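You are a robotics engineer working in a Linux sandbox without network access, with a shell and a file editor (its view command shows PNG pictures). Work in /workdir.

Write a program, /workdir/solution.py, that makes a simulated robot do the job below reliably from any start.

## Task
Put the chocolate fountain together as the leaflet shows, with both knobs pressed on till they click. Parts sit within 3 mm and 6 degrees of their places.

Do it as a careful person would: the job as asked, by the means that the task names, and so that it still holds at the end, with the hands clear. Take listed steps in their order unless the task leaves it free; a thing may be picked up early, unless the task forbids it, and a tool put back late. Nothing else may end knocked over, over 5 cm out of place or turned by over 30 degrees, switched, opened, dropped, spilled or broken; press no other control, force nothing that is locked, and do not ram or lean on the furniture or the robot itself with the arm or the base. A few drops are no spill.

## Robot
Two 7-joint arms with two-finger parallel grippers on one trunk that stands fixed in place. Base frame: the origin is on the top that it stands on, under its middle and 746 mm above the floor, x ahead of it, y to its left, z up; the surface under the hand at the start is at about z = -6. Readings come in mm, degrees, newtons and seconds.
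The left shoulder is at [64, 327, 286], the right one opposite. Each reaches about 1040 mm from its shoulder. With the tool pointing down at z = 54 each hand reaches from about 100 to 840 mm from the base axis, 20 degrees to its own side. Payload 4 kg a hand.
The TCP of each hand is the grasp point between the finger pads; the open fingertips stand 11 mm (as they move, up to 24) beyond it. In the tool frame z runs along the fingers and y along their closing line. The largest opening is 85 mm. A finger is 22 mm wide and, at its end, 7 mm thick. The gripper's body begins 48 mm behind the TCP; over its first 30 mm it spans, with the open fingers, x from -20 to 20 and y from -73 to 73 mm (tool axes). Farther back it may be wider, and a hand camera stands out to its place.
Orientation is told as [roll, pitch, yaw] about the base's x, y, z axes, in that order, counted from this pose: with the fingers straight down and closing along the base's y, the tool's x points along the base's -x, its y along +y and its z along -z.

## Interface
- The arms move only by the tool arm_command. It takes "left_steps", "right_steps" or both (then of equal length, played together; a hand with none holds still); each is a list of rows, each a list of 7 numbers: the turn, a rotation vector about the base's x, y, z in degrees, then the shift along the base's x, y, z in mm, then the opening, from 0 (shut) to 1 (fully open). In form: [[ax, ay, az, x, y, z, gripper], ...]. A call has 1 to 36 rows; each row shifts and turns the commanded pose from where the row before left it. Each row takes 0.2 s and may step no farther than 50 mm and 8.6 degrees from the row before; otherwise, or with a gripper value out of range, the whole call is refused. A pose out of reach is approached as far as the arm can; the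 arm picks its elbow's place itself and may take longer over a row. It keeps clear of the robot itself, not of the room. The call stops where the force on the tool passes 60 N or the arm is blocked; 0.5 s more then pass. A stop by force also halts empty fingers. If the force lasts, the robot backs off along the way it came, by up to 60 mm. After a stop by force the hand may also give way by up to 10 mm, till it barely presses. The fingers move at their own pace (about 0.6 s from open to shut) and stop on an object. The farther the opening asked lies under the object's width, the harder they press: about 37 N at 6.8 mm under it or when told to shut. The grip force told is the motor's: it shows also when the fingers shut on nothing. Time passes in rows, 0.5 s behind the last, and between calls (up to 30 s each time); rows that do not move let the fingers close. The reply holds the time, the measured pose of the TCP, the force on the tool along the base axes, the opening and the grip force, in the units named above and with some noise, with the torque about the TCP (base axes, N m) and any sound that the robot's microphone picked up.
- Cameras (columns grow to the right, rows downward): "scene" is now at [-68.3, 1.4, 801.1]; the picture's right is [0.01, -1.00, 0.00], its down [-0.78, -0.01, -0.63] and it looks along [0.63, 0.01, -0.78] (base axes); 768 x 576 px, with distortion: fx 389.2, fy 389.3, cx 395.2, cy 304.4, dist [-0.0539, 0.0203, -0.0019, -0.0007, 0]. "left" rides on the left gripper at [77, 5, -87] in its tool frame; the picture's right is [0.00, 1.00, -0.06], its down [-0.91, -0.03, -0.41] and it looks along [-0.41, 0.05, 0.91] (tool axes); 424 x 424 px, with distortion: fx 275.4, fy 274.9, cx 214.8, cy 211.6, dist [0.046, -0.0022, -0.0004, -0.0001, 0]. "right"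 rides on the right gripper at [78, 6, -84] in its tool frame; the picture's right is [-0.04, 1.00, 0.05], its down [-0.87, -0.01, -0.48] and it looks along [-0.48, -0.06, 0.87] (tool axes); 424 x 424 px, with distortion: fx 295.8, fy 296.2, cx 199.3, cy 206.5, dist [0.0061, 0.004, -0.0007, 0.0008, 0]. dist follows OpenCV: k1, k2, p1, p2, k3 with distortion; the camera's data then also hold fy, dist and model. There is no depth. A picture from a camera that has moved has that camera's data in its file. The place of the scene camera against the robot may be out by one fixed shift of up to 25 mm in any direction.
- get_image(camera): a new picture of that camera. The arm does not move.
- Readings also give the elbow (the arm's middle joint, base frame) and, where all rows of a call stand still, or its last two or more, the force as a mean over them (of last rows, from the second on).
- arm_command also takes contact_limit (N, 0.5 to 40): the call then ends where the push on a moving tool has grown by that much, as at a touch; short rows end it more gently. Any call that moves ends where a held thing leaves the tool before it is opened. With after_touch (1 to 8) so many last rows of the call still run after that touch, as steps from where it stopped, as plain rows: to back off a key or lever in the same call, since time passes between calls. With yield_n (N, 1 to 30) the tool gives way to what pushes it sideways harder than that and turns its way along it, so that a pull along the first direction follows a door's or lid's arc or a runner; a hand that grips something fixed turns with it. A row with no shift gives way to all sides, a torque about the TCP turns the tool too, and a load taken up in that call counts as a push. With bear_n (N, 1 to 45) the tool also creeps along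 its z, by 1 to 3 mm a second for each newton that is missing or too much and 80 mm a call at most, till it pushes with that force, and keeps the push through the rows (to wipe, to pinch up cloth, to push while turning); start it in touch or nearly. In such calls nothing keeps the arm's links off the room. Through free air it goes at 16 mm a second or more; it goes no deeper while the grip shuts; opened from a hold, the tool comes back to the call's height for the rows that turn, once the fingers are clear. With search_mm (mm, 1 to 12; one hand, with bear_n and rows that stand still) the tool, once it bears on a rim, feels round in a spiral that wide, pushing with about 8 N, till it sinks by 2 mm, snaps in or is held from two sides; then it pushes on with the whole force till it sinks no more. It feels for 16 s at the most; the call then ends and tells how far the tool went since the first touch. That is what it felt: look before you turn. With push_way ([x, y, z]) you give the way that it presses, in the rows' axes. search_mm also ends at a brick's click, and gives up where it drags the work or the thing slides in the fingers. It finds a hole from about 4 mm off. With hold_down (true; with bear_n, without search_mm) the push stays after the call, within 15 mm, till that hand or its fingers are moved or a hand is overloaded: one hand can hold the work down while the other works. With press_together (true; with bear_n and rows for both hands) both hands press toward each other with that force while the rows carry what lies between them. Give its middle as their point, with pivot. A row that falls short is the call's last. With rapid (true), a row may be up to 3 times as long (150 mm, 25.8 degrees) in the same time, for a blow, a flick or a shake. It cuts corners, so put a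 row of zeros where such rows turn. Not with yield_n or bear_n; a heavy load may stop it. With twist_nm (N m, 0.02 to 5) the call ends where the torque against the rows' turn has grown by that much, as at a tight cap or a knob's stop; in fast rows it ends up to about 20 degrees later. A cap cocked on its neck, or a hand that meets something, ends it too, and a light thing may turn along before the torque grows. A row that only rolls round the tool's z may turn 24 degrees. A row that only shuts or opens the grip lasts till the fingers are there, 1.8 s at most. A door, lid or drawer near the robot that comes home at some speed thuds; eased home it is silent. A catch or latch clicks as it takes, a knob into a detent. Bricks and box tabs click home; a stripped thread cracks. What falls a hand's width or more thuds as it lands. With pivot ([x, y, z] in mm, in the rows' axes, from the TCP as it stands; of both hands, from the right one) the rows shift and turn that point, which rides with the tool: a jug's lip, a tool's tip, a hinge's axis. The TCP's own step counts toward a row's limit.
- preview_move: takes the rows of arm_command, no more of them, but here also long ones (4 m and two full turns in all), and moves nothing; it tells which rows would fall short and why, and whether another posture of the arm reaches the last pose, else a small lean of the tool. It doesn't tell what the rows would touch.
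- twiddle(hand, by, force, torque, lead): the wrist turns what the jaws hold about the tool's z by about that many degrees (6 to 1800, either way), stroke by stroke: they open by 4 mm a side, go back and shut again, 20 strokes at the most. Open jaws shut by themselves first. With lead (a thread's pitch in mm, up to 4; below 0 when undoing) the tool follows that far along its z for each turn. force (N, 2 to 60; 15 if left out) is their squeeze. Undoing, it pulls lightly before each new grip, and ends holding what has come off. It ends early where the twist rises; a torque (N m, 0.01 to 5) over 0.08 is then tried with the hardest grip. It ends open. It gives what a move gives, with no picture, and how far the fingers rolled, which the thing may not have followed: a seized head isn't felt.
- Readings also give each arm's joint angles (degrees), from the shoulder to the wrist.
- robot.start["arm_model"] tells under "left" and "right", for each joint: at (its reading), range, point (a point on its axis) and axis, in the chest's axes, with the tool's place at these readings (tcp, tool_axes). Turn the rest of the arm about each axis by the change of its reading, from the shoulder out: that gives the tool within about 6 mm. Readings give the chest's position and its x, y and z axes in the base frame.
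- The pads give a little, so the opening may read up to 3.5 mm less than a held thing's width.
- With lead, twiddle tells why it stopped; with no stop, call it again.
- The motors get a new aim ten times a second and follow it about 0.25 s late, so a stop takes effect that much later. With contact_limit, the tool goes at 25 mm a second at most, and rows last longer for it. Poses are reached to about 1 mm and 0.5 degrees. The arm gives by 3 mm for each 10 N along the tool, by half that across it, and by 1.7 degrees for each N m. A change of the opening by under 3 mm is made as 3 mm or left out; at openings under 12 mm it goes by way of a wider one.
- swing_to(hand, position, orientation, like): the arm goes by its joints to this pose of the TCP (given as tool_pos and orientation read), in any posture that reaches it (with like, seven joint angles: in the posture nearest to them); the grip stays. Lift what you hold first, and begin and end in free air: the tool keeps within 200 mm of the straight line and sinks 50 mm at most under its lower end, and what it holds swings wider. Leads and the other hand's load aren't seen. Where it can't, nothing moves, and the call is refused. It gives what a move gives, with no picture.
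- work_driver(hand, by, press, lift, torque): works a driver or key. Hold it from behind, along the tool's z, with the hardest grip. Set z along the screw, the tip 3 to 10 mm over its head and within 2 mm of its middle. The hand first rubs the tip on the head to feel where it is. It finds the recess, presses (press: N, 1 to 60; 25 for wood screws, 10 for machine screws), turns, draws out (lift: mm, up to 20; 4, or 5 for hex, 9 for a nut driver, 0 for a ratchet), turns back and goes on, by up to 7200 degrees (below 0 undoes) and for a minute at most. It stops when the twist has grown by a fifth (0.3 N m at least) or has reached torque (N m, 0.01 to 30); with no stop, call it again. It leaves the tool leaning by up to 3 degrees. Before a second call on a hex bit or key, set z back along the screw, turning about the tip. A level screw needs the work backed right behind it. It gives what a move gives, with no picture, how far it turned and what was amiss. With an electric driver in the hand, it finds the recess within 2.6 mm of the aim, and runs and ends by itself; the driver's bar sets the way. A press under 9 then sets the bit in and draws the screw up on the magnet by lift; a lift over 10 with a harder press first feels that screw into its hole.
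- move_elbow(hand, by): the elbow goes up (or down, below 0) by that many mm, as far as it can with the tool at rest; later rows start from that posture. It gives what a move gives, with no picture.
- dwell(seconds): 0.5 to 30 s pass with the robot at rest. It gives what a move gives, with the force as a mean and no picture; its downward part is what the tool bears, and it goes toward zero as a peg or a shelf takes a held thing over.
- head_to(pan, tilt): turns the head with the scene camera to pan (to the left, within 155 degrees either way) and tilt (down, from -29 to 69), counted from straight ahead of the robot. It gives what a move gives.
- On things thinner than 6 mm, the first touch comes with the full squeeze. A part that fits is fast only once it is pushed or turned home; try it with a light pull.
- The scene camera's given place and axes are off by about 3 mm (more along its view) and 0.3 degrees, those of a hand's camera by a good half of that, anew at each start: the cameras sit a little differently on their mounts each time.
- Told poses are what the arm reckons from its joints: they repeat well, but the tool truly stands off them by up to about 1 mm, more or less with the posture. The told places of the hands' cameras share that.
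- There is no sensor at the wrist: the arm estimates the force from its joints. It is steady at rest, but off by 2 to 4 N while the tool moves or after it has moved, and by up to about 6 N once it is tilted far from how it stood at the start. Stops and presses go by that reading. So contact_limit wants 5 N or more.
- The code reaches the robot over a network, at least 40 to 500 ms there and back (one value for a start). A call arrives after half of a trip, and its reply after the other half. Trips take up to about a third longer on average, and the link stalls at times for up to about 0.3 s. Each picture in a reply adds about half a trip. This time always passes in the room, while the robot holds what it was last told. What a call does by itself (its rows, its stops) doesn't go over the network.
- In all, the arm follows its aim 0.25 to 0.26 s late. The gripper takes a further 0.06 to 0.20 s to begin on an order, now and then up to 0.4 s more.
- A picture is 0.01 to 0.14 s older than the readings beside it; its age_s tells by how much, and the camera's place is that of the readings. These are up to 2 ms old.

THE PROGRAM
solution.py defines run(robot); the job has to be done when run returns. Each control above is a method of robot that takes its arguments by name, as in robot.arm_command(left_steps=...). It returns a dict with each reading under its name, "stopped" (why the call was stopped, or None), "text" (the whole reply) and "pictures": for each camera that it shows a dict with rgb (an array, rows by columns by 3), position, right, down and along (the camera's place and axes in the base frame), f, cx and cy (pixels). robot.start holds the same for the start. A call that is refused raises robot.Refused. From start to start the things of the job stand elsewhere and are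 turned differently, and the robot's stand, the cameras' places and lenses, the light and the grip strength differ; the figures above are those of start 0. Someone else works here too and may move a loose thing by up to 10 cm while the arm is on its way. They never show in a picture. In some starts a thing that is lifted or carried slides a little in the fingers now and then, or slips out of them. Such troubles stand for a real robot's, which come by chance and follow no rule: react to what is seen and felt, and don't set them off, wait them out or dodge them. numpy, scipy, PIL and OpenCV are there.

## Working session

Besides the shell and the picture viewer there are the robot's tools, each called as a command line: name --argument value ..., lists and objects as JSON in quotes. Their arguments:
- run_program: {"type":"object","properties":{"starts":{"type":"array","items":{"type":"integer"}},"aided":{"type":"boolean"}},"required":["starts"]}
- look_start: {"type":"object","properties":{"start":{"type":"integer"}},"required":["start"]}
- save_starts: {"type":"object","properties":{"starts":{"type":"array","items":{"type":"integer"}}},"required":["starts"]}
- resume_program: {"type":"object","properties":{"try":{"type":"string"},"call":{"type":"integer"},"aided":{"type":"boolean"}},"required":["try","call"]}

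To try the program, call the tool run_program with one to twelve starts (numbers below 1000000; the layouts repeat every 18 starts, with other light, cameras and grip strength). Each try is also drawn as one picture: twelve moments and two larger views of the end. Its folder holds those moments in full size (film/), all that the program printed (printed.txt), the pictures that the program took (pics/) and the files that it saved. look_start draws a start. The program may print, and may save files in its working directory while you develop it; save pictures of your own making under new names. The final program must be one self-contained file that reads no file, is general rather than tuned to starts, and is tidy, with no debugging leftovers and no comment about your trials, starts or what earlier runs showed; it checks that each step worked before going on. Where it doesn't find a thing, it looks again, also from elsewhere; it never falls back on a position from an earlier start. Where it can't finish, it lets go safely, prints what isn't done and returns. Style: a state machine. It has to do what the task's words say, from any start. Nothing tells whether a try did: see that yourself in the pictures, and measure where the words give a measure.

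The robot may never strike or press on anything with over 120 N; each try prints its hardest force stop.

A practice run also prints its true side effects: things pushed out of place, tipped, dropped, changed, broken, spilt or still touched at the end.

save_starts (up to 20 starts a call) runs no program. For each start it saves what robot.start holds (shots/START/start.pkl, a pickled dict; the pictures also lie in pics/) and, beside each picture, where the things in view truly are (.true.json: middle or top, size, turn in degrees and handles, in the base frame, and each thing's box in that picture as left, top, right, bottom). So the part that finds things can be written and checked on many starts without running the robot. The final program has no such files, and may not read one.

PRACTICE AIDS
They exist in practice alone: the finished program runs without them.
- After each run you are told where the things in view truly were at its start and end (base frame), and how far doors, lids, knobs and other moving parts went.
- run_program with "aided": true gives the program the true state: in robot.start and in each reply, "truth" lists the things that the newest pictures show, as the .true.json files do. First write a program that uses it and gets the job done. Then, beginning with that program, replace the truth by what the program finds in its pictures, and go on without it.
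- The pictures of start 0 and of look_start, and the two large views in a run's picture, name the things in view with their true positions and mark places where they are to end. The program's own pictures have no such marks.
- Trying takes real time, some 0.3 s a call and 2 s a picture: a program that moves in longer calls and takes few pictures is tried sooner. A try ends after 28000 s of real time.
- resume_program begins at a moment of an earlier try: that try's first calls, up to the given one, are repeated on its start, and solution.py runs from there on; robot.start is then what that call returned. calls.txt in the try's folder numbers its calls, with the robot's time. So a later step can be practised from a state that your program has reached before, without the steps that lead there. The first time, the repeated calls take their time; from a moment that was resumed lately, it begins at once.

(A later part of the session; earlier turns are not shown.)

```bash
cd /workdir; ls; wc -l src/*.py; cat dev/debug.py
```

```text
dev
pics
runs
shots
solution.py
src
src_013
src_015
src_016
src_017
start0
tab.py
   14 src/a_head.py
  255 src/b_geom.py
  136 src/c_model.py
  173 src/d_view.py
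  104 src/e_find.py
  335 src/e_zbench.py
  276 src/f_arm.py
  173 src/g_plan.py
  497 src/h_job.py
 1963 total


import pickle,traceback,time
np.set_printoptions(precision=2,suppress=True,linewidth=170,legacy='1.25')
_L=[]; _REC=[]; _SNAP={}; _J=[]; _TR={}
def log(*a,quiet=False):
    _L.append(('q' if quiet else '')+'[%d] '%len(_REC)+' '.join('%.2f'%x if isinstance(x,float) else str(np.round(x,2)) if isinstance(x,tuple) else str(x) for x in a))
def _pp(p): return None if p is None else (p.p.copy(),p.R.copy())
def _snap():
    if not _J or not _J[0].bench.fountain: return
    j=_J[0]; b=j.bench
    _SNAP[len(_REC)]=dict(fountain=_pp(b.fountain),scale=b.scale,mounts={k:_pp(v) for k,v in b.mounts.items()},tints=dict(b.board_tints),
        leaflet=[(x.shape.low,x.shape.high,_pp(x.pose)) for x in b.leaflet],parts=[(p.kind,_pp(p.pose),p.seated) for p in b.parts],
        load=j.arm.load and _pp(j.arm.load.pose),arm=j.arm.name,part=j.part and b.parts.index(j.part),todo=len(j.todo),state=_J[1],shift=j.shift.copy())
class _Rec:
    def __init__(s,r): s.r=r; s.Refused=r.Refused; s.start=r.start
    def __getattr__(s,k):
        def f(**a):
            try: rep=getattr(s.r,k)(**a)
            except s.Refused as e: _REC.append((k,a,str(e))); log('REFUSED',k,str(e)); raise
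            _REC.append((k,a,rep))
            if k=='get_image': _snap()
            if rep.get('heard'): log('   HEARD',rep['heard'])
            if rep.get('stopped') and 'as much as was asked' not in rep['stopped']: log('   STOP',k,rep.get('stopped'))
            return rep
        return f
def _wrap(name):
    f=getattr(Job,name)
    def g(self):
        t=time.process_time(); _J[:]=[self,name]
        if self.link.readings['clock']>3200 or t>2400: raise RuntimeError('debug guard')
        try: r=f(self)
        except Setback as e: log('SETBACK in',name,str(e)); raise
        if name=='choose' and r==self.reach:
            p=self.plan; log('== plan',p.part.kind,p.arm.name,p.part.middle.round(),'tilt',round(angle_between(p.grip.axis,-UP)),'az',round(bearing((p.pick.pose@p.grip).R[:,1]))+90,'cost',float(p.pick.cost),float(p.cost),'cpu',time.process_time()-t,'clock',self.link.readings['clock'])
        if name in('survey','search'): log(name.upper(),self.bench.fountain.p,float(self.bench.scale*100),'cpu',time.process_time()-t,'lost',[p.kind for p in self.bench.lost()])
        if name=='report': log('REPORT',[s.kind for s in self.todo],self.link.readings['clock'])
        return r
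    g.__name__=name
    setattr(Job,name,g)
_seen=False
for _n in list(vars(Job)):
    _seen|=_n=='overview'
    if _seen and callable(vars(Job)[_n]) and vars(Job)[_n].__code__.co_argcount==1: _wrap(_n)
def run(robot):
    try: Job(_Rec(robot)).run()
    except Exception: log(traceback.format_exc()); print(_L[-1][-400:])
    open('log.txt','w').write('\n'.join(_L)+'\n')
    for k,a,r in _REC:
        for p in (r.get('pictures') or {}).values() if isinstance(r,dict) else (): p['rgb']=cv2.imencode('.png',np.asarray(p['rgb']))[1]
    pickle.dump((robot.start,_REC),open('rec.pkl','wb')); pickle.dump(_SNAP,open('snap.pkl','wb'))
```

```bash
cd /workdir; cat src/a_head.py src/b_geom.py src/c_model.py
```

```text
"""Puts the chocolate fountain together, step by step as its leaflet shows.

Lengths are in mm, angles in degrees and forces in N, all in the robot's base frame.
"""
import collections
import functools
import itertools
import re

import cv2
import numpy as np
from scipy.spatial import ConvexHull
from scipy.spatial.transform import Rotation

# ------------------------------------------------------------------ geometry

UP = np.array([0.0, 0.0, 1.0])


def unit(v):
    v = np.asarray(v, float)
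    return v / np.maximum(norm(v), 1e-12)[..., None]


def norm(v):
    return np.sqrt(np.einsum("...i,...i", v, v))


def turn(rotvec):
    """Rotation matrix of a rotation vector in degrees."""
    return Rotation.from_rotvec(np.array(rotvec, float), degrees=True).as_matrix()


def rotvec_of(matrix):
    return Rotation.from_matrix(matrix).as_rotvec(degrees=True)


def angle_between(a, b):
    return np.degrees(np.arccos(np.clip(np.sum(unit(a) * unit(b), axis=-1), -1, 1)))


def turn_onto(a, b):
    """The smallest rotation that takes direction a to direction b."""
    axis = np.cross(a, b)
    if norm(axis) < 1e-9:
        axis = np.cross(a, [0.6, 0.8, 0.0])
    return turn(unit(axis) * angle_between(a, b))


def heading(degrees):
    return np.array([np.cos(np.radians(degrees)), np.sin(np.radians(degrees)), 0.0])


def bearing(v):
    return float(np.degrees(np.arctan2(v[1], v[0])))


class Pose:
    """A rigid placement: rotation R, then shift p."""

    def __init__(self, p=(0, 0, 0), R=None):
        self.p = np.array(p, float)
        self.R = np.eye(3) if R is None else R

    def __matmul__(self, other):
        return Pose(self.R @ other.p + self.p, self.R @ other.R)

    def __call__(self, points):
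        return np.asarray(points, float) @ self.R.T + self.p

    def local(self, points):
        return (np.asarray(points, float) - self.p) @ self.R

    def inverse(self):
        return Pose(-self.p @ self.R, self.R.T)

    def moved(self, shift):
        return Pose(self.p + shift, self.R)

    def turned(self, R, about):
        return Pose(R @ (self.p - about) + about, R @ self.R)

    @property
    def axis(self):
        return self.R[:, 2]


class Revolved:
    """A solid of revolution about z, from its counter-clockwise (radius, height) profile."""

    SPINS = [np.eye(3)]

    def __init__(self, profile, scale=1.0):
        self.a = np.array(profile, float) * scale
        self.along = np.roll(self.a, -1, axis=0) - self.a
        self.length = norm(self.along)
        self.normal = self.along[:, ::-1] * [1, -1] / self.length[:, None]
        self.real = self.a[:, 0] + self.along[:, 0] / 2 > 0
        self.sharp = np.sum(self.normal * np.roll(self.normal, 1, axis=0), axis=1) < 0.88
        self.radius, self.height = self.a.max(axis=0)
        self.middle = UP * (self.height + self.a[:, 1].min()) / 2
        self.reach = norm(self.a - [0, self.middle[2]]).max()
        self.can_lie = self.height > 0.96 * self.radius

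    def filled(self):
        """The solid with its hollows filled."""
        corners = np.concatenate([self.a, [(0, self.a[:, 1].min()), (0, self.height)]])
        return Revolved(corners[ConvexHull(corners).vertices])

    def slim(self):
        """The solid made so much thinner that it lies inside its own outline."""
        return Revolved(self.a * [0.95, 1])

    def distance(self, points):
        """Signed distance of the points from the solid."""
        q = np.stack([norm(points[:, :2]), points[:, 2]], axis=1)[:, None] - self.a[self.real]
        along = self.along[self.real]
        t = np.clip(np.sum(q * along, axis=2) / self.length[self.real] ** 2, 0, 1)
        nearest = norm(q - t[..., None] * along).min(axis=1)
        spans = (q[..., 1] >= 0) != (q[..., 1] >= along[:, 1])
        outward = (q[..., 1] * along[:, 0] - q[..., 0] * along[:, 1]) * along[:, 1] > 0
        return np.where(np.sum(spans & outward, axis=1) % 2, -nearest, nearest)

    def hides(self, points, eye):
        """Which of the points the solid hides from the eye."""
        ray = unit(eye - points)
        a, along, (nr, nz) = self.a[self.real], self.along[self.real], self.normal[self.real].T
        k = nr * a[:, 0] + nz * (a[:, 1] - points[:, 2:])
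        m = nz * ray[:, 2:]
        qa = nr ** 2 * np.sum(ray[:, :2] ** 2, axis=1)[:, None] - m ** 2
        qb = nr ** 2 * np.sum(ray[:, :2] * points[:, :2], axis=1)[:, None] + k * m
        qc = nr ** 2 * np.sum(points[:, :2] ** 2, axis=1)[:, None] - k ** 2
        disc = qb ** 2 - qa * qc
        hidden = np.zeros(len(points), bool)
        for root in (np.sqrt(np.abs(disc)), -np.sqrt(np.abs(disc))):
            t = (root - qb) / np.where(np.abs(qa) < 1e-9, 1e-9, qa)
            hit = points[:, None] + t[..., None] * ray[:, None]
            r, z = norm(hit[..., :2]) - a[:, 0], hit[..., 2] - a[:, 1]
            share = (r * along[:, 0] + z * along[:, 1]) / self.length[self.real] ** 2
            on_face = (np.abs(r * nr + z * nz) < 1e-2) & (share > 0) & (share < 1)
            hidden |= np.any((disc > -1e-6) & (t > 0.3) & (t < norm(eye - points)[:, None]) & on_face, axis=1)
        return hidden

    def outline(self, eye, spacing):
        """Points and tangents of the rims and silhouettes that show from the eye."""
        rims = np.flatnonzero(self.a[:, 0] > 0)
        counts = np.maximum(10, 2 * np.pi * self.a[rims, 0] / spacing).astype(int)
        index = np.repeat(rims, counts)
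        phi = np.concatenate([np.arange(n) * 2 * np.pi / n for n in counts])
        c, s, (r, z) = np.cos(phi), np.sin(phi), self.a[index].T
        sight = np.stack([eye[0] * c + eye[1] * s - r, eye[2] - z], axis=1)
        faces = [np.sum(sight * self.normal[i], axis=1) > 0 for i in (index, index - 1)]
        keep = (faces[0] != faces[1]) | (self.sharp[index] & faces[0])
        points = [np.stack([r * c, r * s, z], axis=1)[keep]]
        tangents = [np.stack([-s, c, 0 * c], axis=1)[keep]]

        walls = np.flatnonzero(self.real & (self.normal[:, 0] > 0.05) & (self.length > spacing))
        if len(walls):
            counts = (self.length[walls] / spacing).astype(int)
            index = np.repeat(walls, counts)
            share = np.concatenate([(np.arange(n) + 0.5) / n for n in counts])
            r, z = (self.a[index] + share[:, None] * self.along[index]).T
            nr, nz = self.normal[index].T
            cosine = (nr * r + nz * (z - eye[2])) / (nr * max(norm(eye[:2]), 1e-6))
            keep = np.abs(cosine) < 1
            for side in (1, -1):
                phi = np.arctan2(eye[1], eye[0]) + side * np.arccos(np.clip(cosine, -1, 1))
                c, s = np.cos(phi), np.sin(phi)
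                points.append(np.stack([r * c, r * s, z], axis=1)[keep])
                tangents.append(np.stack([-nz * c, -nz * s, nr], axis=1)[keep])
        points, tangents = np.concatenate(points), np.concatenate(tangents)
        seen = ~self.hides(points, eye)
        return points[seen], tangents[seen]

    @functools.lru_cache(maxsize=None)
    def skin(self, spacing):
        """Points spread over the outward faces."""
        rings = [self.a[i] + self.along[i] * t
                 for i in np.flatnonzero(self.real & (self.normal[:, 0] > -0.05))
                 for t in np.arange(0, 1, min(1.0, spacing / self.length[i]))]
        return np.array([[r * np.cos(phi), r * np.sin(phi), z] for r, z in rings
                         for phi in np.linspace(0, 2 * np.pi, int(2 * np.pi * r / spacing) + 1, endpoint=False)])


class Block:
    """A box between two corners."""

    def __init__(self, low, high, scale=1.0):
        self.low, self.high = np.minimum(low, high) * scale, np.maximum(low, high) * scale
        self.middle = (self.low + self.high) / 2
        self.reach = norm(self.high - self.middle)

    def distance(self, points):
        beyond = np.abs(points - self.middle) - (self.high - self.middle)
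        return norm(np.maximum(beyond, 0)) + np.minimum(beyond.max(axis=-1), 0)

    def hides(self, points, eye):
        ray = eye - points + 1e-9
        first, second = (self.low - points) / ray, (self.high - points) / ray
        enter, leave = np.minimum(first, second).max(axis=1), np.maximum(first, second).min(axis=1)
        return (enter < leave) & (leave > 0.004) & (enter < 1)

    def outline(self, eye, spacing):
        corners = np.array(list(itertools.product(*zip(self.low, self.high))))
        edges = [pair for pair in itertools.combinations(corners, 2) if np.sum(pair[0] != pair[1]) == 1]
        points, tangents = Wire(edges).outline(eye, spacing)
        seen = ~self.hides(points, eye)
        return points[seen], tangents[seen]


class Wire:
    """Edges given as polylines."""

    def __init__(self, lines, scale=1.0):
        lines = [np.array(line, float) * scale for line in lines]
        self.start = np.concatenate([line[:-1] for line in lines])
        self.step = np.concatenate([np.diff(line, axis=0) for line in lines])
        self.middle = self.start.mean(axis=0)
        self.reach = norm(self.start - self.middle).max()

    def outline(self, eye, spacing):
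        ends = np.cumsum(norm(self.step))
        at = np.arange(spacing / 2, ends[-1], spacing)
        i = np.searchsorted(ends, at)
        tangents = unit(self.step[i])
        return self.start[i] + self.step[i] - tangents * (ends[i] - at)[:, None], tangents


class Body:
    """A shape at a pose."""

    def __init__(self, shape, pose):
        self.shape, self.pose = shape, pose

    @property
    def middle(self):
        return self.pose(self.shape.middle)

    def distance(self, points, cap=40.0):
        """Signed distances of the points, exact below the cap."""
        result = np.maximum(norm(points - self.middle) - self.shape.reach, cap)
        near = result <= cap
        if near.any():
            result[near] = self.shape.distance(self.pose.local(points[near]))
        return result

    def hides(self, points, eye):
        ray, offset = unit(points - eye), self.middle - eye
        hidden = offset @ offset - (ray @ offset) ** 2 < self.shape.reach ** 2
        if hidden.any():
            hidden[hidden] = self.shape.hides(self.pose.local(points[hidden]), self.pose.local(eye))
        return hidden


def as_balls(points, radius=0.0):
    return np.concatenate([points, np.full(points.shape[:-1] + (1,), radius)], axis=-1)


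def gaps(balls, bodies):
    """For each set of balls, its least distance from the bodies."""
    flat = balls.reshape(-1, 4)
    least = np.full(len(flat), 60.0)
    for body in bodies:
        least = np.minimum(least, body.distance(flat[:, :3], flat[:, 3] + 40) - flat[:, 3])
    return least.reshape(balls.shape[:-1]).min(axis=-1)


# ------------------------------------------------------------------- shapes
# Shapes at full size; their common scale is measured at every start. The fountain's frame has its
# origin under the bowl's middle, with y toward the knob panel.

SCALES = (0.9, 0.93, 0.96, 0.99, 1.02)
BOWL = [(0, 0), (83.2, 0), (77.6, 51.8), (68, 52), (68, 56.5), (103.1, 85.5), (99.9, 88.2), (66.1, 59.8),
        (15.5, 59.8), (15.5, 75), (4, 75), (4, 91), (0, 91)]
PANEL = ((-65, 50, 0), (65, 180, 40))
DISCS = [(-29.7, 140, 40.2), (29.7, 140, 40.2)]
DISC_RADIUS = 17.7
SHAFT = [(0, 0), (2.6, 0), (2.6, 10.3), (0, 10.3)]
BOARD = ((-130, -410, -14), (170, 430, 0))


def circle(centre, radius):
    return [np.add(centre, radius * heading(a)) for a in range(0, 361, 10)]


def tier_profile(radius, knee):
    return [(radius - 2, 0), (radius, 0), knee, (23, 23.4), (23, 38), (15.7, 38), (15.7, 20), (21, 20),
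            (knee[0] - 2, knee[1] - 2)]


class Auger(Revolved):
    """Its envelope is what may be touched; hub, shaft and coil are what is seen."""

    ENVELOPE = [(0, 0), (10.3, 0), (10.3, 153), (5.2, 153), (5.2, 158), (0, 158)]
    CORE = [(0, 0), (10.3, 0), (10.3, 18.5), (5.1, 18.5), (5.1, 158), (0, 158)]
    COIL_SPAN, COIL_RADIUS, PITCH, WIRE = (25, 153), 7.5, 14.5, 2.9
    SPINS = [turn(UP * spin) for spin in range(0, 360, 90)]

    def __init__(self, scale):
        super().__init__(self.ENVELOPE, scale)
        self.core = Revolved(self.CORE, scale)
        z = np.arange(*self.COIL_SPAN, self.PITCH / 16)
        phi = 2 * np.pi * z / self.PITCH
        self.coil = np.stack([self.COIL_RADIUS * np.cos(phi), self.COIL_RADIUS * np.sin(phi), z], axis=1) * scale
        self.wire, self.pitch = self.WIRE * scale, self.PITCH * scale

    def outline(self, eye, spacing):
        points, tangents = self.core.outline(eye, spacing)
        stride = max(1, int(round(spacing / 2.5)))
        coil, way = self.coil[::stride], unit(np.gradient(self.coil, axis=0))[::stride]
        side = self.wire * unit(np.cross(way, eye - coil))
        points, tangents = np.concatenate([points, coil + side, coil - side]), np.concatenate([tangents, way, way])
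        offset = self.coil - points[:, None]
        ahead = np.einsum("ijk,ik->ij", offset, unit(eye - points))
        behind_coil = (ahead > self.wire) & (np.sum(offset ** 2, axis=2) - ahead ** 2 < 0.9 * self.wire ** 2)
        seen = ~behind_coil.any(axis=1) & ~self.core.hides(points, eye)
        return points[seen], tangents[seen]


class Knob(Revolved):
    """Its two ends look alike but for the dark hole in the lower one."""

    def __init__(self, scale):
        super().__init__([(0, 0), (13.4, 0), (13.4, 16), (13, 17.1), (12.1, 17.8), (0, 17.9)], scale)


def part_shapes(scale):
    profiles = {
        "large tier": tier_profile(68, (54.9, 13)),
        "medium tier": tier_profile(54, (44.2, 14)),
        "small tier": tier_profile(40, (34.5, 15)),
        "tube": [(17, 0), (20.5, 0), (20.5, 36), (15.2, 36), (15.2, 62), (11.7, 62), (11.7, 11), (17, 11)],
        "crown": [(16.3, 0), (20.2, 0), (20.2, 15), (27, 26.5), (23.7, 26.6), (16.3, 15)],
        "seal ring": [(16, 0), (23, 0), (23, 6.5), (16, 6.5)],
    }
    return {**{kind: Revolved(profile, scale) for kind, profile in profiles.items()},
            "heat knob": Knob(scale), "motor knob": Knob(scale), "auger": Auger(scale)}


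# Bounds on a part's colour against the board's: logarithms of red over green, and of green over blue.
TINTS = {"seal ring": ((0.18, -1), (9, 9)), "heat knob": ((0.18, -1), (9, 9)),
         "motor knob": ((-9, -9), (0.02, -0.04)), "crown": ((-9, 0.15), (0.4, 9))}
STEEL_TINT = ((-9, -9), (0.18, 0.4))


def least_mark(kind, expected=False):
    """How well the pictures must bear a part out; less is asked where it is expected."""
    if expected:
        return 0.22 if kind == "auger" else 0.27
    return {"auger": 0.27, "seal ring": 0.3, "heat knob": 0.38, "tube": 0.38, "large tier": 0.48,
            "medium tier": 0.44}.get(kind, 0.42)


# The leaflet's stand, from the middle of its foot plate, with x the way it faces.
LEAFLET_EDGES = [[(-58.5, -217, 273), (-58.5, 217, 273)],
                 [(30, -218, 2), (-100, -218, 2), (-100, 218, 2), (30, 218, 2)]]


def leaflet_bodies(pose, scale):
    sheet = pose @ Pose(np.array([99, 0, 0]) * scale, turn([0, -30, 0]))
    return [Body(Block((-4, -222, 0), (3, 222, 319), scale), sheet),
            Body(Block((-110, -150, 0), (0, 150, 270), scale), sheet),
            Body(Block((-100, -218, 0), (99, 218, 3), scale), pose)]


def tip_reach(width):
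    """How far the fingertips stand beyond the TCP at an opening."""
    return np.sqrt(57.5 ** 2 - (width / 2 - 5.5) ** 2) - 33


def finger_blocks(width, grow=0.0):
    """Pads, finger backs and knuckles in the tool frame."""
    y, z = width / 2, tip_reach(width)
    spans = [((-11, y, z - 38), (11, y + 7, z)), ((-11, y + 5, z - 44), (11, y + 14, z - 6)),
             ((-19, y + 3, z - 60), (19, y + 33, z - 38))]
    return [Block((np.array(low) - grow) * [1, side, 1], (np.array(high) + grow) * [1, side, 1])
            for low, high in spans for side in (1, -1)]


def fill_with_balls(block, radius):
    """Rows of x, y, z and radius for balls that fill a block."""
    radius = min(radius, (block.high - block.low).min() / 2)
    spans = [np.linspace(low + radius, high - radius, int(np.ceil((high - low - 2 * radius) / (1.6 * radius) - 1e-6)) + 1)
             for low, high in zip(block.low, block.high)]
    return [(*centre, radius) for centre in itertools.product(*spans)]


@functools.lru_cache(maxsize=None)
def hand_balls(width):
    """The gripper with its cameras and the wrist as balls in the tool frame."""
    fixed = [Block((-20, -35, -95), (20, 35, -48)), Block((-19, -72, -92), (19, 72, -52)),
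             Block((-56, -20, -122), (-30, 20, -75)), Block((62, -22, -120), (104, 22, -76)),
             Block((36, -14, -128), (70, 14, -100)), Block((34, -47, -163), (90, 47, -135))]
    balls = [ball for block in finger_blocks(width) + fixed for ball in fill_with_balls(block, 13)]
    balls += [(0, 0, z, 42) for z in (-120, -150)] + [(0, 0, z, 47) for z in range(-190, -320, -40)]
    return np.array(balls)


def tool_axes(azimuth, tilt):
    """The tool leaning from straight down toward an azimuth, with its camera on the upper side."""
    return turn(UP * azimuth) @ turn([0, -tilt, 0]) @ np.diag([1.0, -1.0, -1.0])
```

```bash
cd /workdir; cat src/d_view.py src/e_find.py
```

```text
# -------------------------------------------------------------------- seeing

def camera_pose(picture):
    axes = np.array([picture["right"], picture["down"], picture["along"]], float).T
    return Pose(picture["position"], Rotation.from_matrix(axes).as_matrix())


class View:
    """One picture, undistorted, with its camera's pose and its edges."""

    BINS = 12

    def __init__(self, picture, name, mounts, blockers=()):
        self.name, self.mounts, self.blockers = name, mounts, list(blockers)
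        self.told, self.shift = camera_pose(picture), np.zeros(3)
        self.f = np.array([picture["f"], picture.get("fy", picture["f"])], float)
        self.c = np.array([picture["cx"], picture["cy"]], float)
        lens = np.array([[self.f[0], 0, self.c[0]], [0, self.f[1], self.c[1]], [0, 0, 1]])
        rgb = np.asarray(picture["rgb"], np.float32)
        self.size = np.array(rgb.shape[1::-1])
        maps = cv2.initUndistortRectifyMap(lens, np.array(picture.get("dist", np.zeros(5)), float), None, lens,
                                           rgb.shape[1::-1], cv2.CV_32FC1)
        self.valid = (maps[0] > 2) & (maps[0] < self.size[0] - 3) & (maps[1] > 2) & (maps[1] < self.size[1] - 3)
        self.valid[[0, -1]] = self.valid[:, [0, -1]] = False
        self.rgb = cv2.GaussianBlur(cv2.remap(rgb, *maps, cv2.INTER_CUBIC, borderMode=cv2.BORDER_REPLICATE), (0, 0), 0.8)
        tone = np.sqrt(np.maximum(self.rgb, 0) + 25)
        grey = tone.mean(axis=2, keepdims=True)
        tone = grey + 1.8 * (tone - grey)
        gx, gy = (cv2.Scharr(tone, -1, *order, scale=1 / 32) for order in ((1, 0), (0, 1)))
        self.tensor = np.stack([np.sum(a * b, axis=2) for a, b in ((gx, gx), (gx, gy), (gy, gy))], axis=2)
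        self.faint = max(7 * float(np.median(self.tensor[..., 0] + self.tensor[..., 2])), 0.012)
        self.spread = {}

    @property
    def camera(self):
        return (self.told @ self.mounts[self.name]).moved(self.shift)

    def pixels(self, points, camera=None):
        local = (camera or self.camera).local(points)
        return local[..., :2] / np.maximum(local[..., 2:], 1.0) * self.f + self.c

    def cells(self, pixels):
        at = np.clip(np.rint(pixels), 0, self.size - 1).astype(int)
        return at[..., 1], at[..., 0]

    def shows(self, points, others=()):
        seen = self.valid[self.cells(self.pixels(points))]
        eye = self.camera.p
        for body in itertools.chain(self.blockers, others):
            seen &= ~body.hides(points, eye)
        return seen

    def tints(self, points, others):
        """For the points in sight, the logarithms of red over green and of green over blue."""
        colours = self.rgb[self.cells(self.pixels(points[self.shows(points, others)]))]
        return -np.diff(np.log(np.maximum(colours, 0) + 6), axis=1)

    def brightness(self, points):
        return np.log(np.maximum(self.rgb[self.cells(self.pixels(points))], 0) + 10).mean(axis=-1)

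    def striking(self):
        """Where the picture differs from its wider surroundings."""
        small = cv2.resize(np.uint8(self.rgb.clip(0, 255)), None, fx=0.25, fy=0.25, interpolation=cv2.INTER_AREA)
        surroundings = cv2.resize(cv2.medianBlur(small, 25), tuple(self.size))
        difference = norm(np.log((np.maximum(self.rgb, 0) + 20) / (surroundings + 20.0)))
        return cv2.dilate(np.uint8(difference > 0.25), np.ones((13, 13))) > 0

    def trace(self, body, others=(), step=2.5):
        """The body's visible outline: its points in the body's frame, their pixels and normals, the share in sight."""
        camera = self.camera
        spacing = step * norm(body.middle - camera.p) / self.f[0]
        local, tangents = body.shape.outline(body.pose.local(camera.p), spacing)
        seen = self.shows(body.pose(local), others)
        local, tangents = local[seen], tangents[seen]
        pixels = self.pixels(body.pose(local), camera)
        way = unit(self.pixels(body.pose(local + 0.1 * tangents), camera) - pixels)
        return local, pixels, way[:, ::-1] * [1, -1], float(seen.mean()) if len(seen) else 0.0

    def across(self, pixels, normals, offsets):
        """Squared contrast across and along the outline, at offsets from it."""
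        at = (pixels[:, None] + offsets[:, None] * normals[:, None]).astype(np.float32)
        xx, xy, yy = np.moveaxis(cv2.remap(self.tensor, at, None, cv2.INTER_CUBIC), 2, 0)
        nx, ny = normals[:, :1], normals[:, 1:]
        square = np.maximum(xx * nx * nx + 2 * xy * nx * ny + yy * ny * ny, 1e-9)
        return square, np.maximum(xx + yy - square, 0)

    def edges_near(self, pixels, normals, reach):
        """For each outline point the offset of the likeliest edge along its normal, and that edge's quality."""
        offsets = np.arange(-reach - 0.75, reach + 1, 0.75)
        square, stray = self.across(pixels, normals, offsets)
        quality = (square / (square + 8 * stray + self.faint))[:, 1:-1]
        level = np.log(square)
        left, mid, right = level[:, :-2], level[:, 1:-1], level[:, 2:]
        quality = quality * ((mid >= left) & (mid > right))
        where = offsets[1:-1] + 0.375 * (right - left) / np.maximum(2 * mid - left - right, 1e-6) * (quality > 0)
        best = np.argmax(quality * square[:, 1:-1] ** 0.15 * np.exp(-(where / reach) ** 2), axis=1)
        rows = np.arange(len(best))
        return where[rows, best], quality[rows, best]

    def response(self, slack):
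        """Edge quality for each direction, spread over some pixels."""
        if slack not in self.spread:
            xx, xy, yy = np.moveaxis(self.tensor, 2, 0)
            total = xx + yy
            crest = total >= 0.9 * cv2.GaussianBlur(total, (0, 0), 1.3)
            kernel = cv2.getStructuringElement(cv2.MORPH_ELLIPSE, (2 * slack + 1,) * 2)
            layers = []
            for nx, ny, _ in map(heading, np.arange(self.BINS) * 180 / self.BINS):
                square = xx * nx * nx + 2 * xy * nx * ny + yy * ny * ny
                quality = crest * square / (square + 8 * (total - square) + self.faint)
                layers.append(cv2.blur(cv2.dilate(np.uint8(255 * np.clip(quality, 0, 1)), kernel), (3, 3)))
            self.spread[slack] = np.array(layers) * self.valid
        return self.spread[slack]


def support(views, body, others=()):
    """How much of the body's visible outline lies on edges, and how many whole outlines' worth is in sight."""
    total, sight = 0.0, 1e-9
    for view in views:
        _, pixels, normals, share = view.trace(body, others)
        if len(pixels) >= 8:
            where, quality = view.edges_near(pixels, normals, 2.25)
            total += share * np.mean(quality * np.exp(-(where / 1.7) ** 2))
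            sight += share
    return total / sight, sight


def gleam(kind, tube, views, others):
    """The share of a lying tube's length along which it shows the bright streak of polished steel."""
    if kind != "tube" or abs(tube.pose.axis[2]) > 0.6:
        return 0.0
    along = np.linspace(0.06, 0.94, 9)
    centres = tube.pose(along[:, None] * tube.shape.height * UP)
    radii = tube.shape.radius * np.where(along < 0.58, 1, 0.74)
    found = [[False]]
    for view in views:
        side = unit(np.cross(tube.pose.axis, view.camera.p - tube.middle))
        light = view.brightness(centres + np.linspace(-0.9, 0.9, 9)[:, None, None] * radii[:, None] * side)
        found.append((light.max(axis=0) > light[[0, -1]].max(axis=0) + 0.25)[view.shows(centres, others)])
    return np.concatenate(found).mean()


def fit(views, bodies_at, spread, others=(), reaches=(4.5, 3, 3, 1.5, 1.5), camera_at=None, start=None):
    """The parameters, each expected within its spread of zero, whose bodies lie best on the pictures' edges."""
    spread = np.asarray(spread, float)
    x = np.zeros(len(spread)) if start is None else np.array(start, float)
    camera_at = camera_at or (lambda view, _: view.camera)
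    nudges = np.diag(spread * 1e-3)
    for reach in reaches:
        bodies = bodies_at(x)
        nudged = [bodies_at(x + nudge) for nudge in nudges]
        lhs, rhs = np.eye(len(x)), -x / spread
        for view in views:
            camera = camera_at(view, x)
            cameras = [camera_at(view, x + nudge) for nudge in nudges]
            for i, body in enumerate(bodies):
                rest = [b for b in bodies if b is not body and not isinstance(b.shape, Wire)]
                local, _, normals, _ = view.trace(body, [*others, *rest])
                if len(local) < 5:
                    continue
                pixels = view.pixels(body.pose(local), camera)
                where, quality = view.edges_near(pixels, normals, reach)
                moved = [view.pixels(b[i].pose(local * b[i].shape.reach / body.shape.reach), c)
                         for b, c in zip(nudged, cameras)]
                slopes = 1e3 * np.sum((np.array(moved) - pixels) * normals, axis=2).T
                weight = quality ** 2 / (1 + (2.5 * where / reach) ** 2) / max(1.0, reach / 1.5) ** 2
                lhs += slopes.T @ (slopes * weight[:, None])
                rhs += slopes.T @ (weight * where)
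        x = x + np.linalg.solve(lhs, rhs) * spread
    return x


@functools.lru_cache(maxsize=6000)
def coarse_outline(shape, eye):
    """Some points and tangents of a shape's outline."""
    points, tangents = shape.outline(np.array(eye), 5.0)
    pick = np.linspace(0, len(points) - 1, min(len(points), 70)).astype(int)
    return points[pick], tangents[pick]


def sweep(views, shape, ways, middles, others=()):
    """How well the shape matches the pictures, for each way it may be turned and each place of its middle.

    The places are the same for all ways, or differ in height only.
    """
    middles = np.broadcast_to(middles, (len(ways), *middles.shape[-2:]))
    total, weight, best = np.zeros((3, *middles.shape[:2]))
    tiles = np.floor(middles[0, :, :2] / 110) @ [1000, 1]
    for view in views:
        camera = view.camera
        seen = view.shows(middles.mean(axis=0), others)
        for tile, (i, axes) in itertools.product(np.unique(tiles[seen]), enumerate(ways)):
            index = np.flatnonzero(seen & (tiles == tile))
            pose = centred(shape, middles[i, index].mean(axis=0), axes).pose
            local, tangents = coarse_outline(shape, tuple(np.floor(pose.local(camera.p) / 30) * 30 + 15))
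            way = view.pixels(pose(local + 0.1 * tangents), camera) - view.pixels(pose(local), camera)
            bins = np.rint(np.arctan2(-way[:, 0], way[:, 1]) / np.pi * View.BINS).astype(int) % View.BINS
            offsets = (local - shape.middle) @ axes.T @ camera.R
            at = np.float32(camera.local(middles[i, index]))[:, None] + np.float32(offsets)
            rows, columns = view.cells(at[..., :2] / at[..., 2:] * np.float32(view.f) + np.float32(view.c))
            slack = int(np.clip(round(1.8 * view.f[0] / at[..., 2].mean()), 1, 4))
            marks = view.response(slack)[bins, rows, columns].mean(axis=1) / 255
            total[i, index] += marks
            weight[i, index] += view.valid[rows, columns].mean(axis=1)
            best[i, index] = np.maximum(best[i, index], marks)
    return 0.7 * total / (weight + 0.3) + 0.3 * best


def centred(shape, middle, axes):
    return Body(shape, Pose(middle - axes @ shape.middle, axes))


def peaks(scores, places, count, apart):
    """Indices of the best places, some way apart."""
    scores, found = scores.copy(), []
    while len(found) < count and scores.max(initial=0) > 0:
        found.append(int(scores.argmax()))
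        scores[norm(places[:, :2] - places[found[-1], :2]) < apart] = 0
    return found


def grid(xs, ys, step, z=0.0):
    x, y = np.meshgrid(np.arange(*xs, step), np.arange(*ys, step))
    return np.stack([x.ravel(), y.ravel(), np.full(x.size, z)], axis=1)


def fountain_bodies(pose, scale):
    """Bowl, knob shafts and coloured discs of the fountain's base."""
    return [Body(Revolved(BOWL, scale), pose),
            *(Body(Revolved(SHAFT, scale), pose @ Pose(np.array(disc) * scale)) for disc in DISCS),
            Body(Wire([circle(disc, DISC_RADIUS) for disc in DISCS], scale), pose)]


def panel_outline(scale):
    (x, _, _), (_, y, z) = PANEL
    return Wire([[(x, 90, z), (x, y, z), (-x, y, z), (-x, 90, z)], *(circle(disc, DISC_RADIUS) for disc in DISCS)], scale)


def find_fountain(views, places, yaws, scales=SCALES):
    """Pose and scale of the fountain's base, or None."""
    found = []
    for scale in scales:
        bowl, panel = Revolved(BOWL, scale), panel_outline(scale)
        for i in peaks(sweep(views, bowl, [np.eye(3)], places + bowl.middle)[0], places, 2, 30):
            place = places[i] + fit(views, lambda x: [Body(bowl, Pose(places[i] + x))], (5, 5, 4), reaches=(4.5, 3, 1.5))
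            standing = Body(bowl, Pose(place))
            mark = support(views, standing)[0]
            if mark > 0.2:
                panel_mark, yaw = max((support(views, Body(panel, Pose(place, turn(UP * yaw))), [standing])[0], yaw)
                                      for yaw in yaws)
                found.append((mark + panel_mark, yaw, scale, place))
    if not found:
        return None
    _, yaw, scale, place = max(found, key=lambda entry: entry[0])
    return Pose(place, turn(UP * yaw)), scale


def find_leaflet(view, fountain, table_z):
    """The bodies of the leaflet's stand, which is beside the board on the robot's side; None if it does not show."""
    places = fountain(grid((-400, -170), (-220, 240), 5)) * [1, 1, 0] + UP * table_z
    found = []
    for yaw, scale in itertools.product(range(-24, 25, 2), SCALES):
        axes = turn(UP * yaw) @ fountain.R
        edges = Wire(LEAFLET_EDGES, scale)
        scores = sweep([view], edges, [axes], places + axes @ edges.middle)[0]
        found.append((scores.max(), scale, Pose(places[scores.argmax()], axes)))
    fitted = []
    for _, scale, pose in sorted(found, key=lambda entry: -entry[0])[:6]:
        def stand(x):
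            return [Body(Wire(LEAFLET_EDGES, scale + x[3]), Pose(pose.p + [x[0], x[1], 0], turn(UP * x[2]) @ pose.R))]
        x = fit([view], stand, (6, 6, 2, 0.02))
        fitted.append((support([view], stand(x)[0])[0], stand(x)[0].pose, scale + x[3]))
    mark, pose, scale = max(fitted, key=lambda entry: entry[0])
    return leaflet_bodies(pose, scale) if mark > 0.45 else None
```

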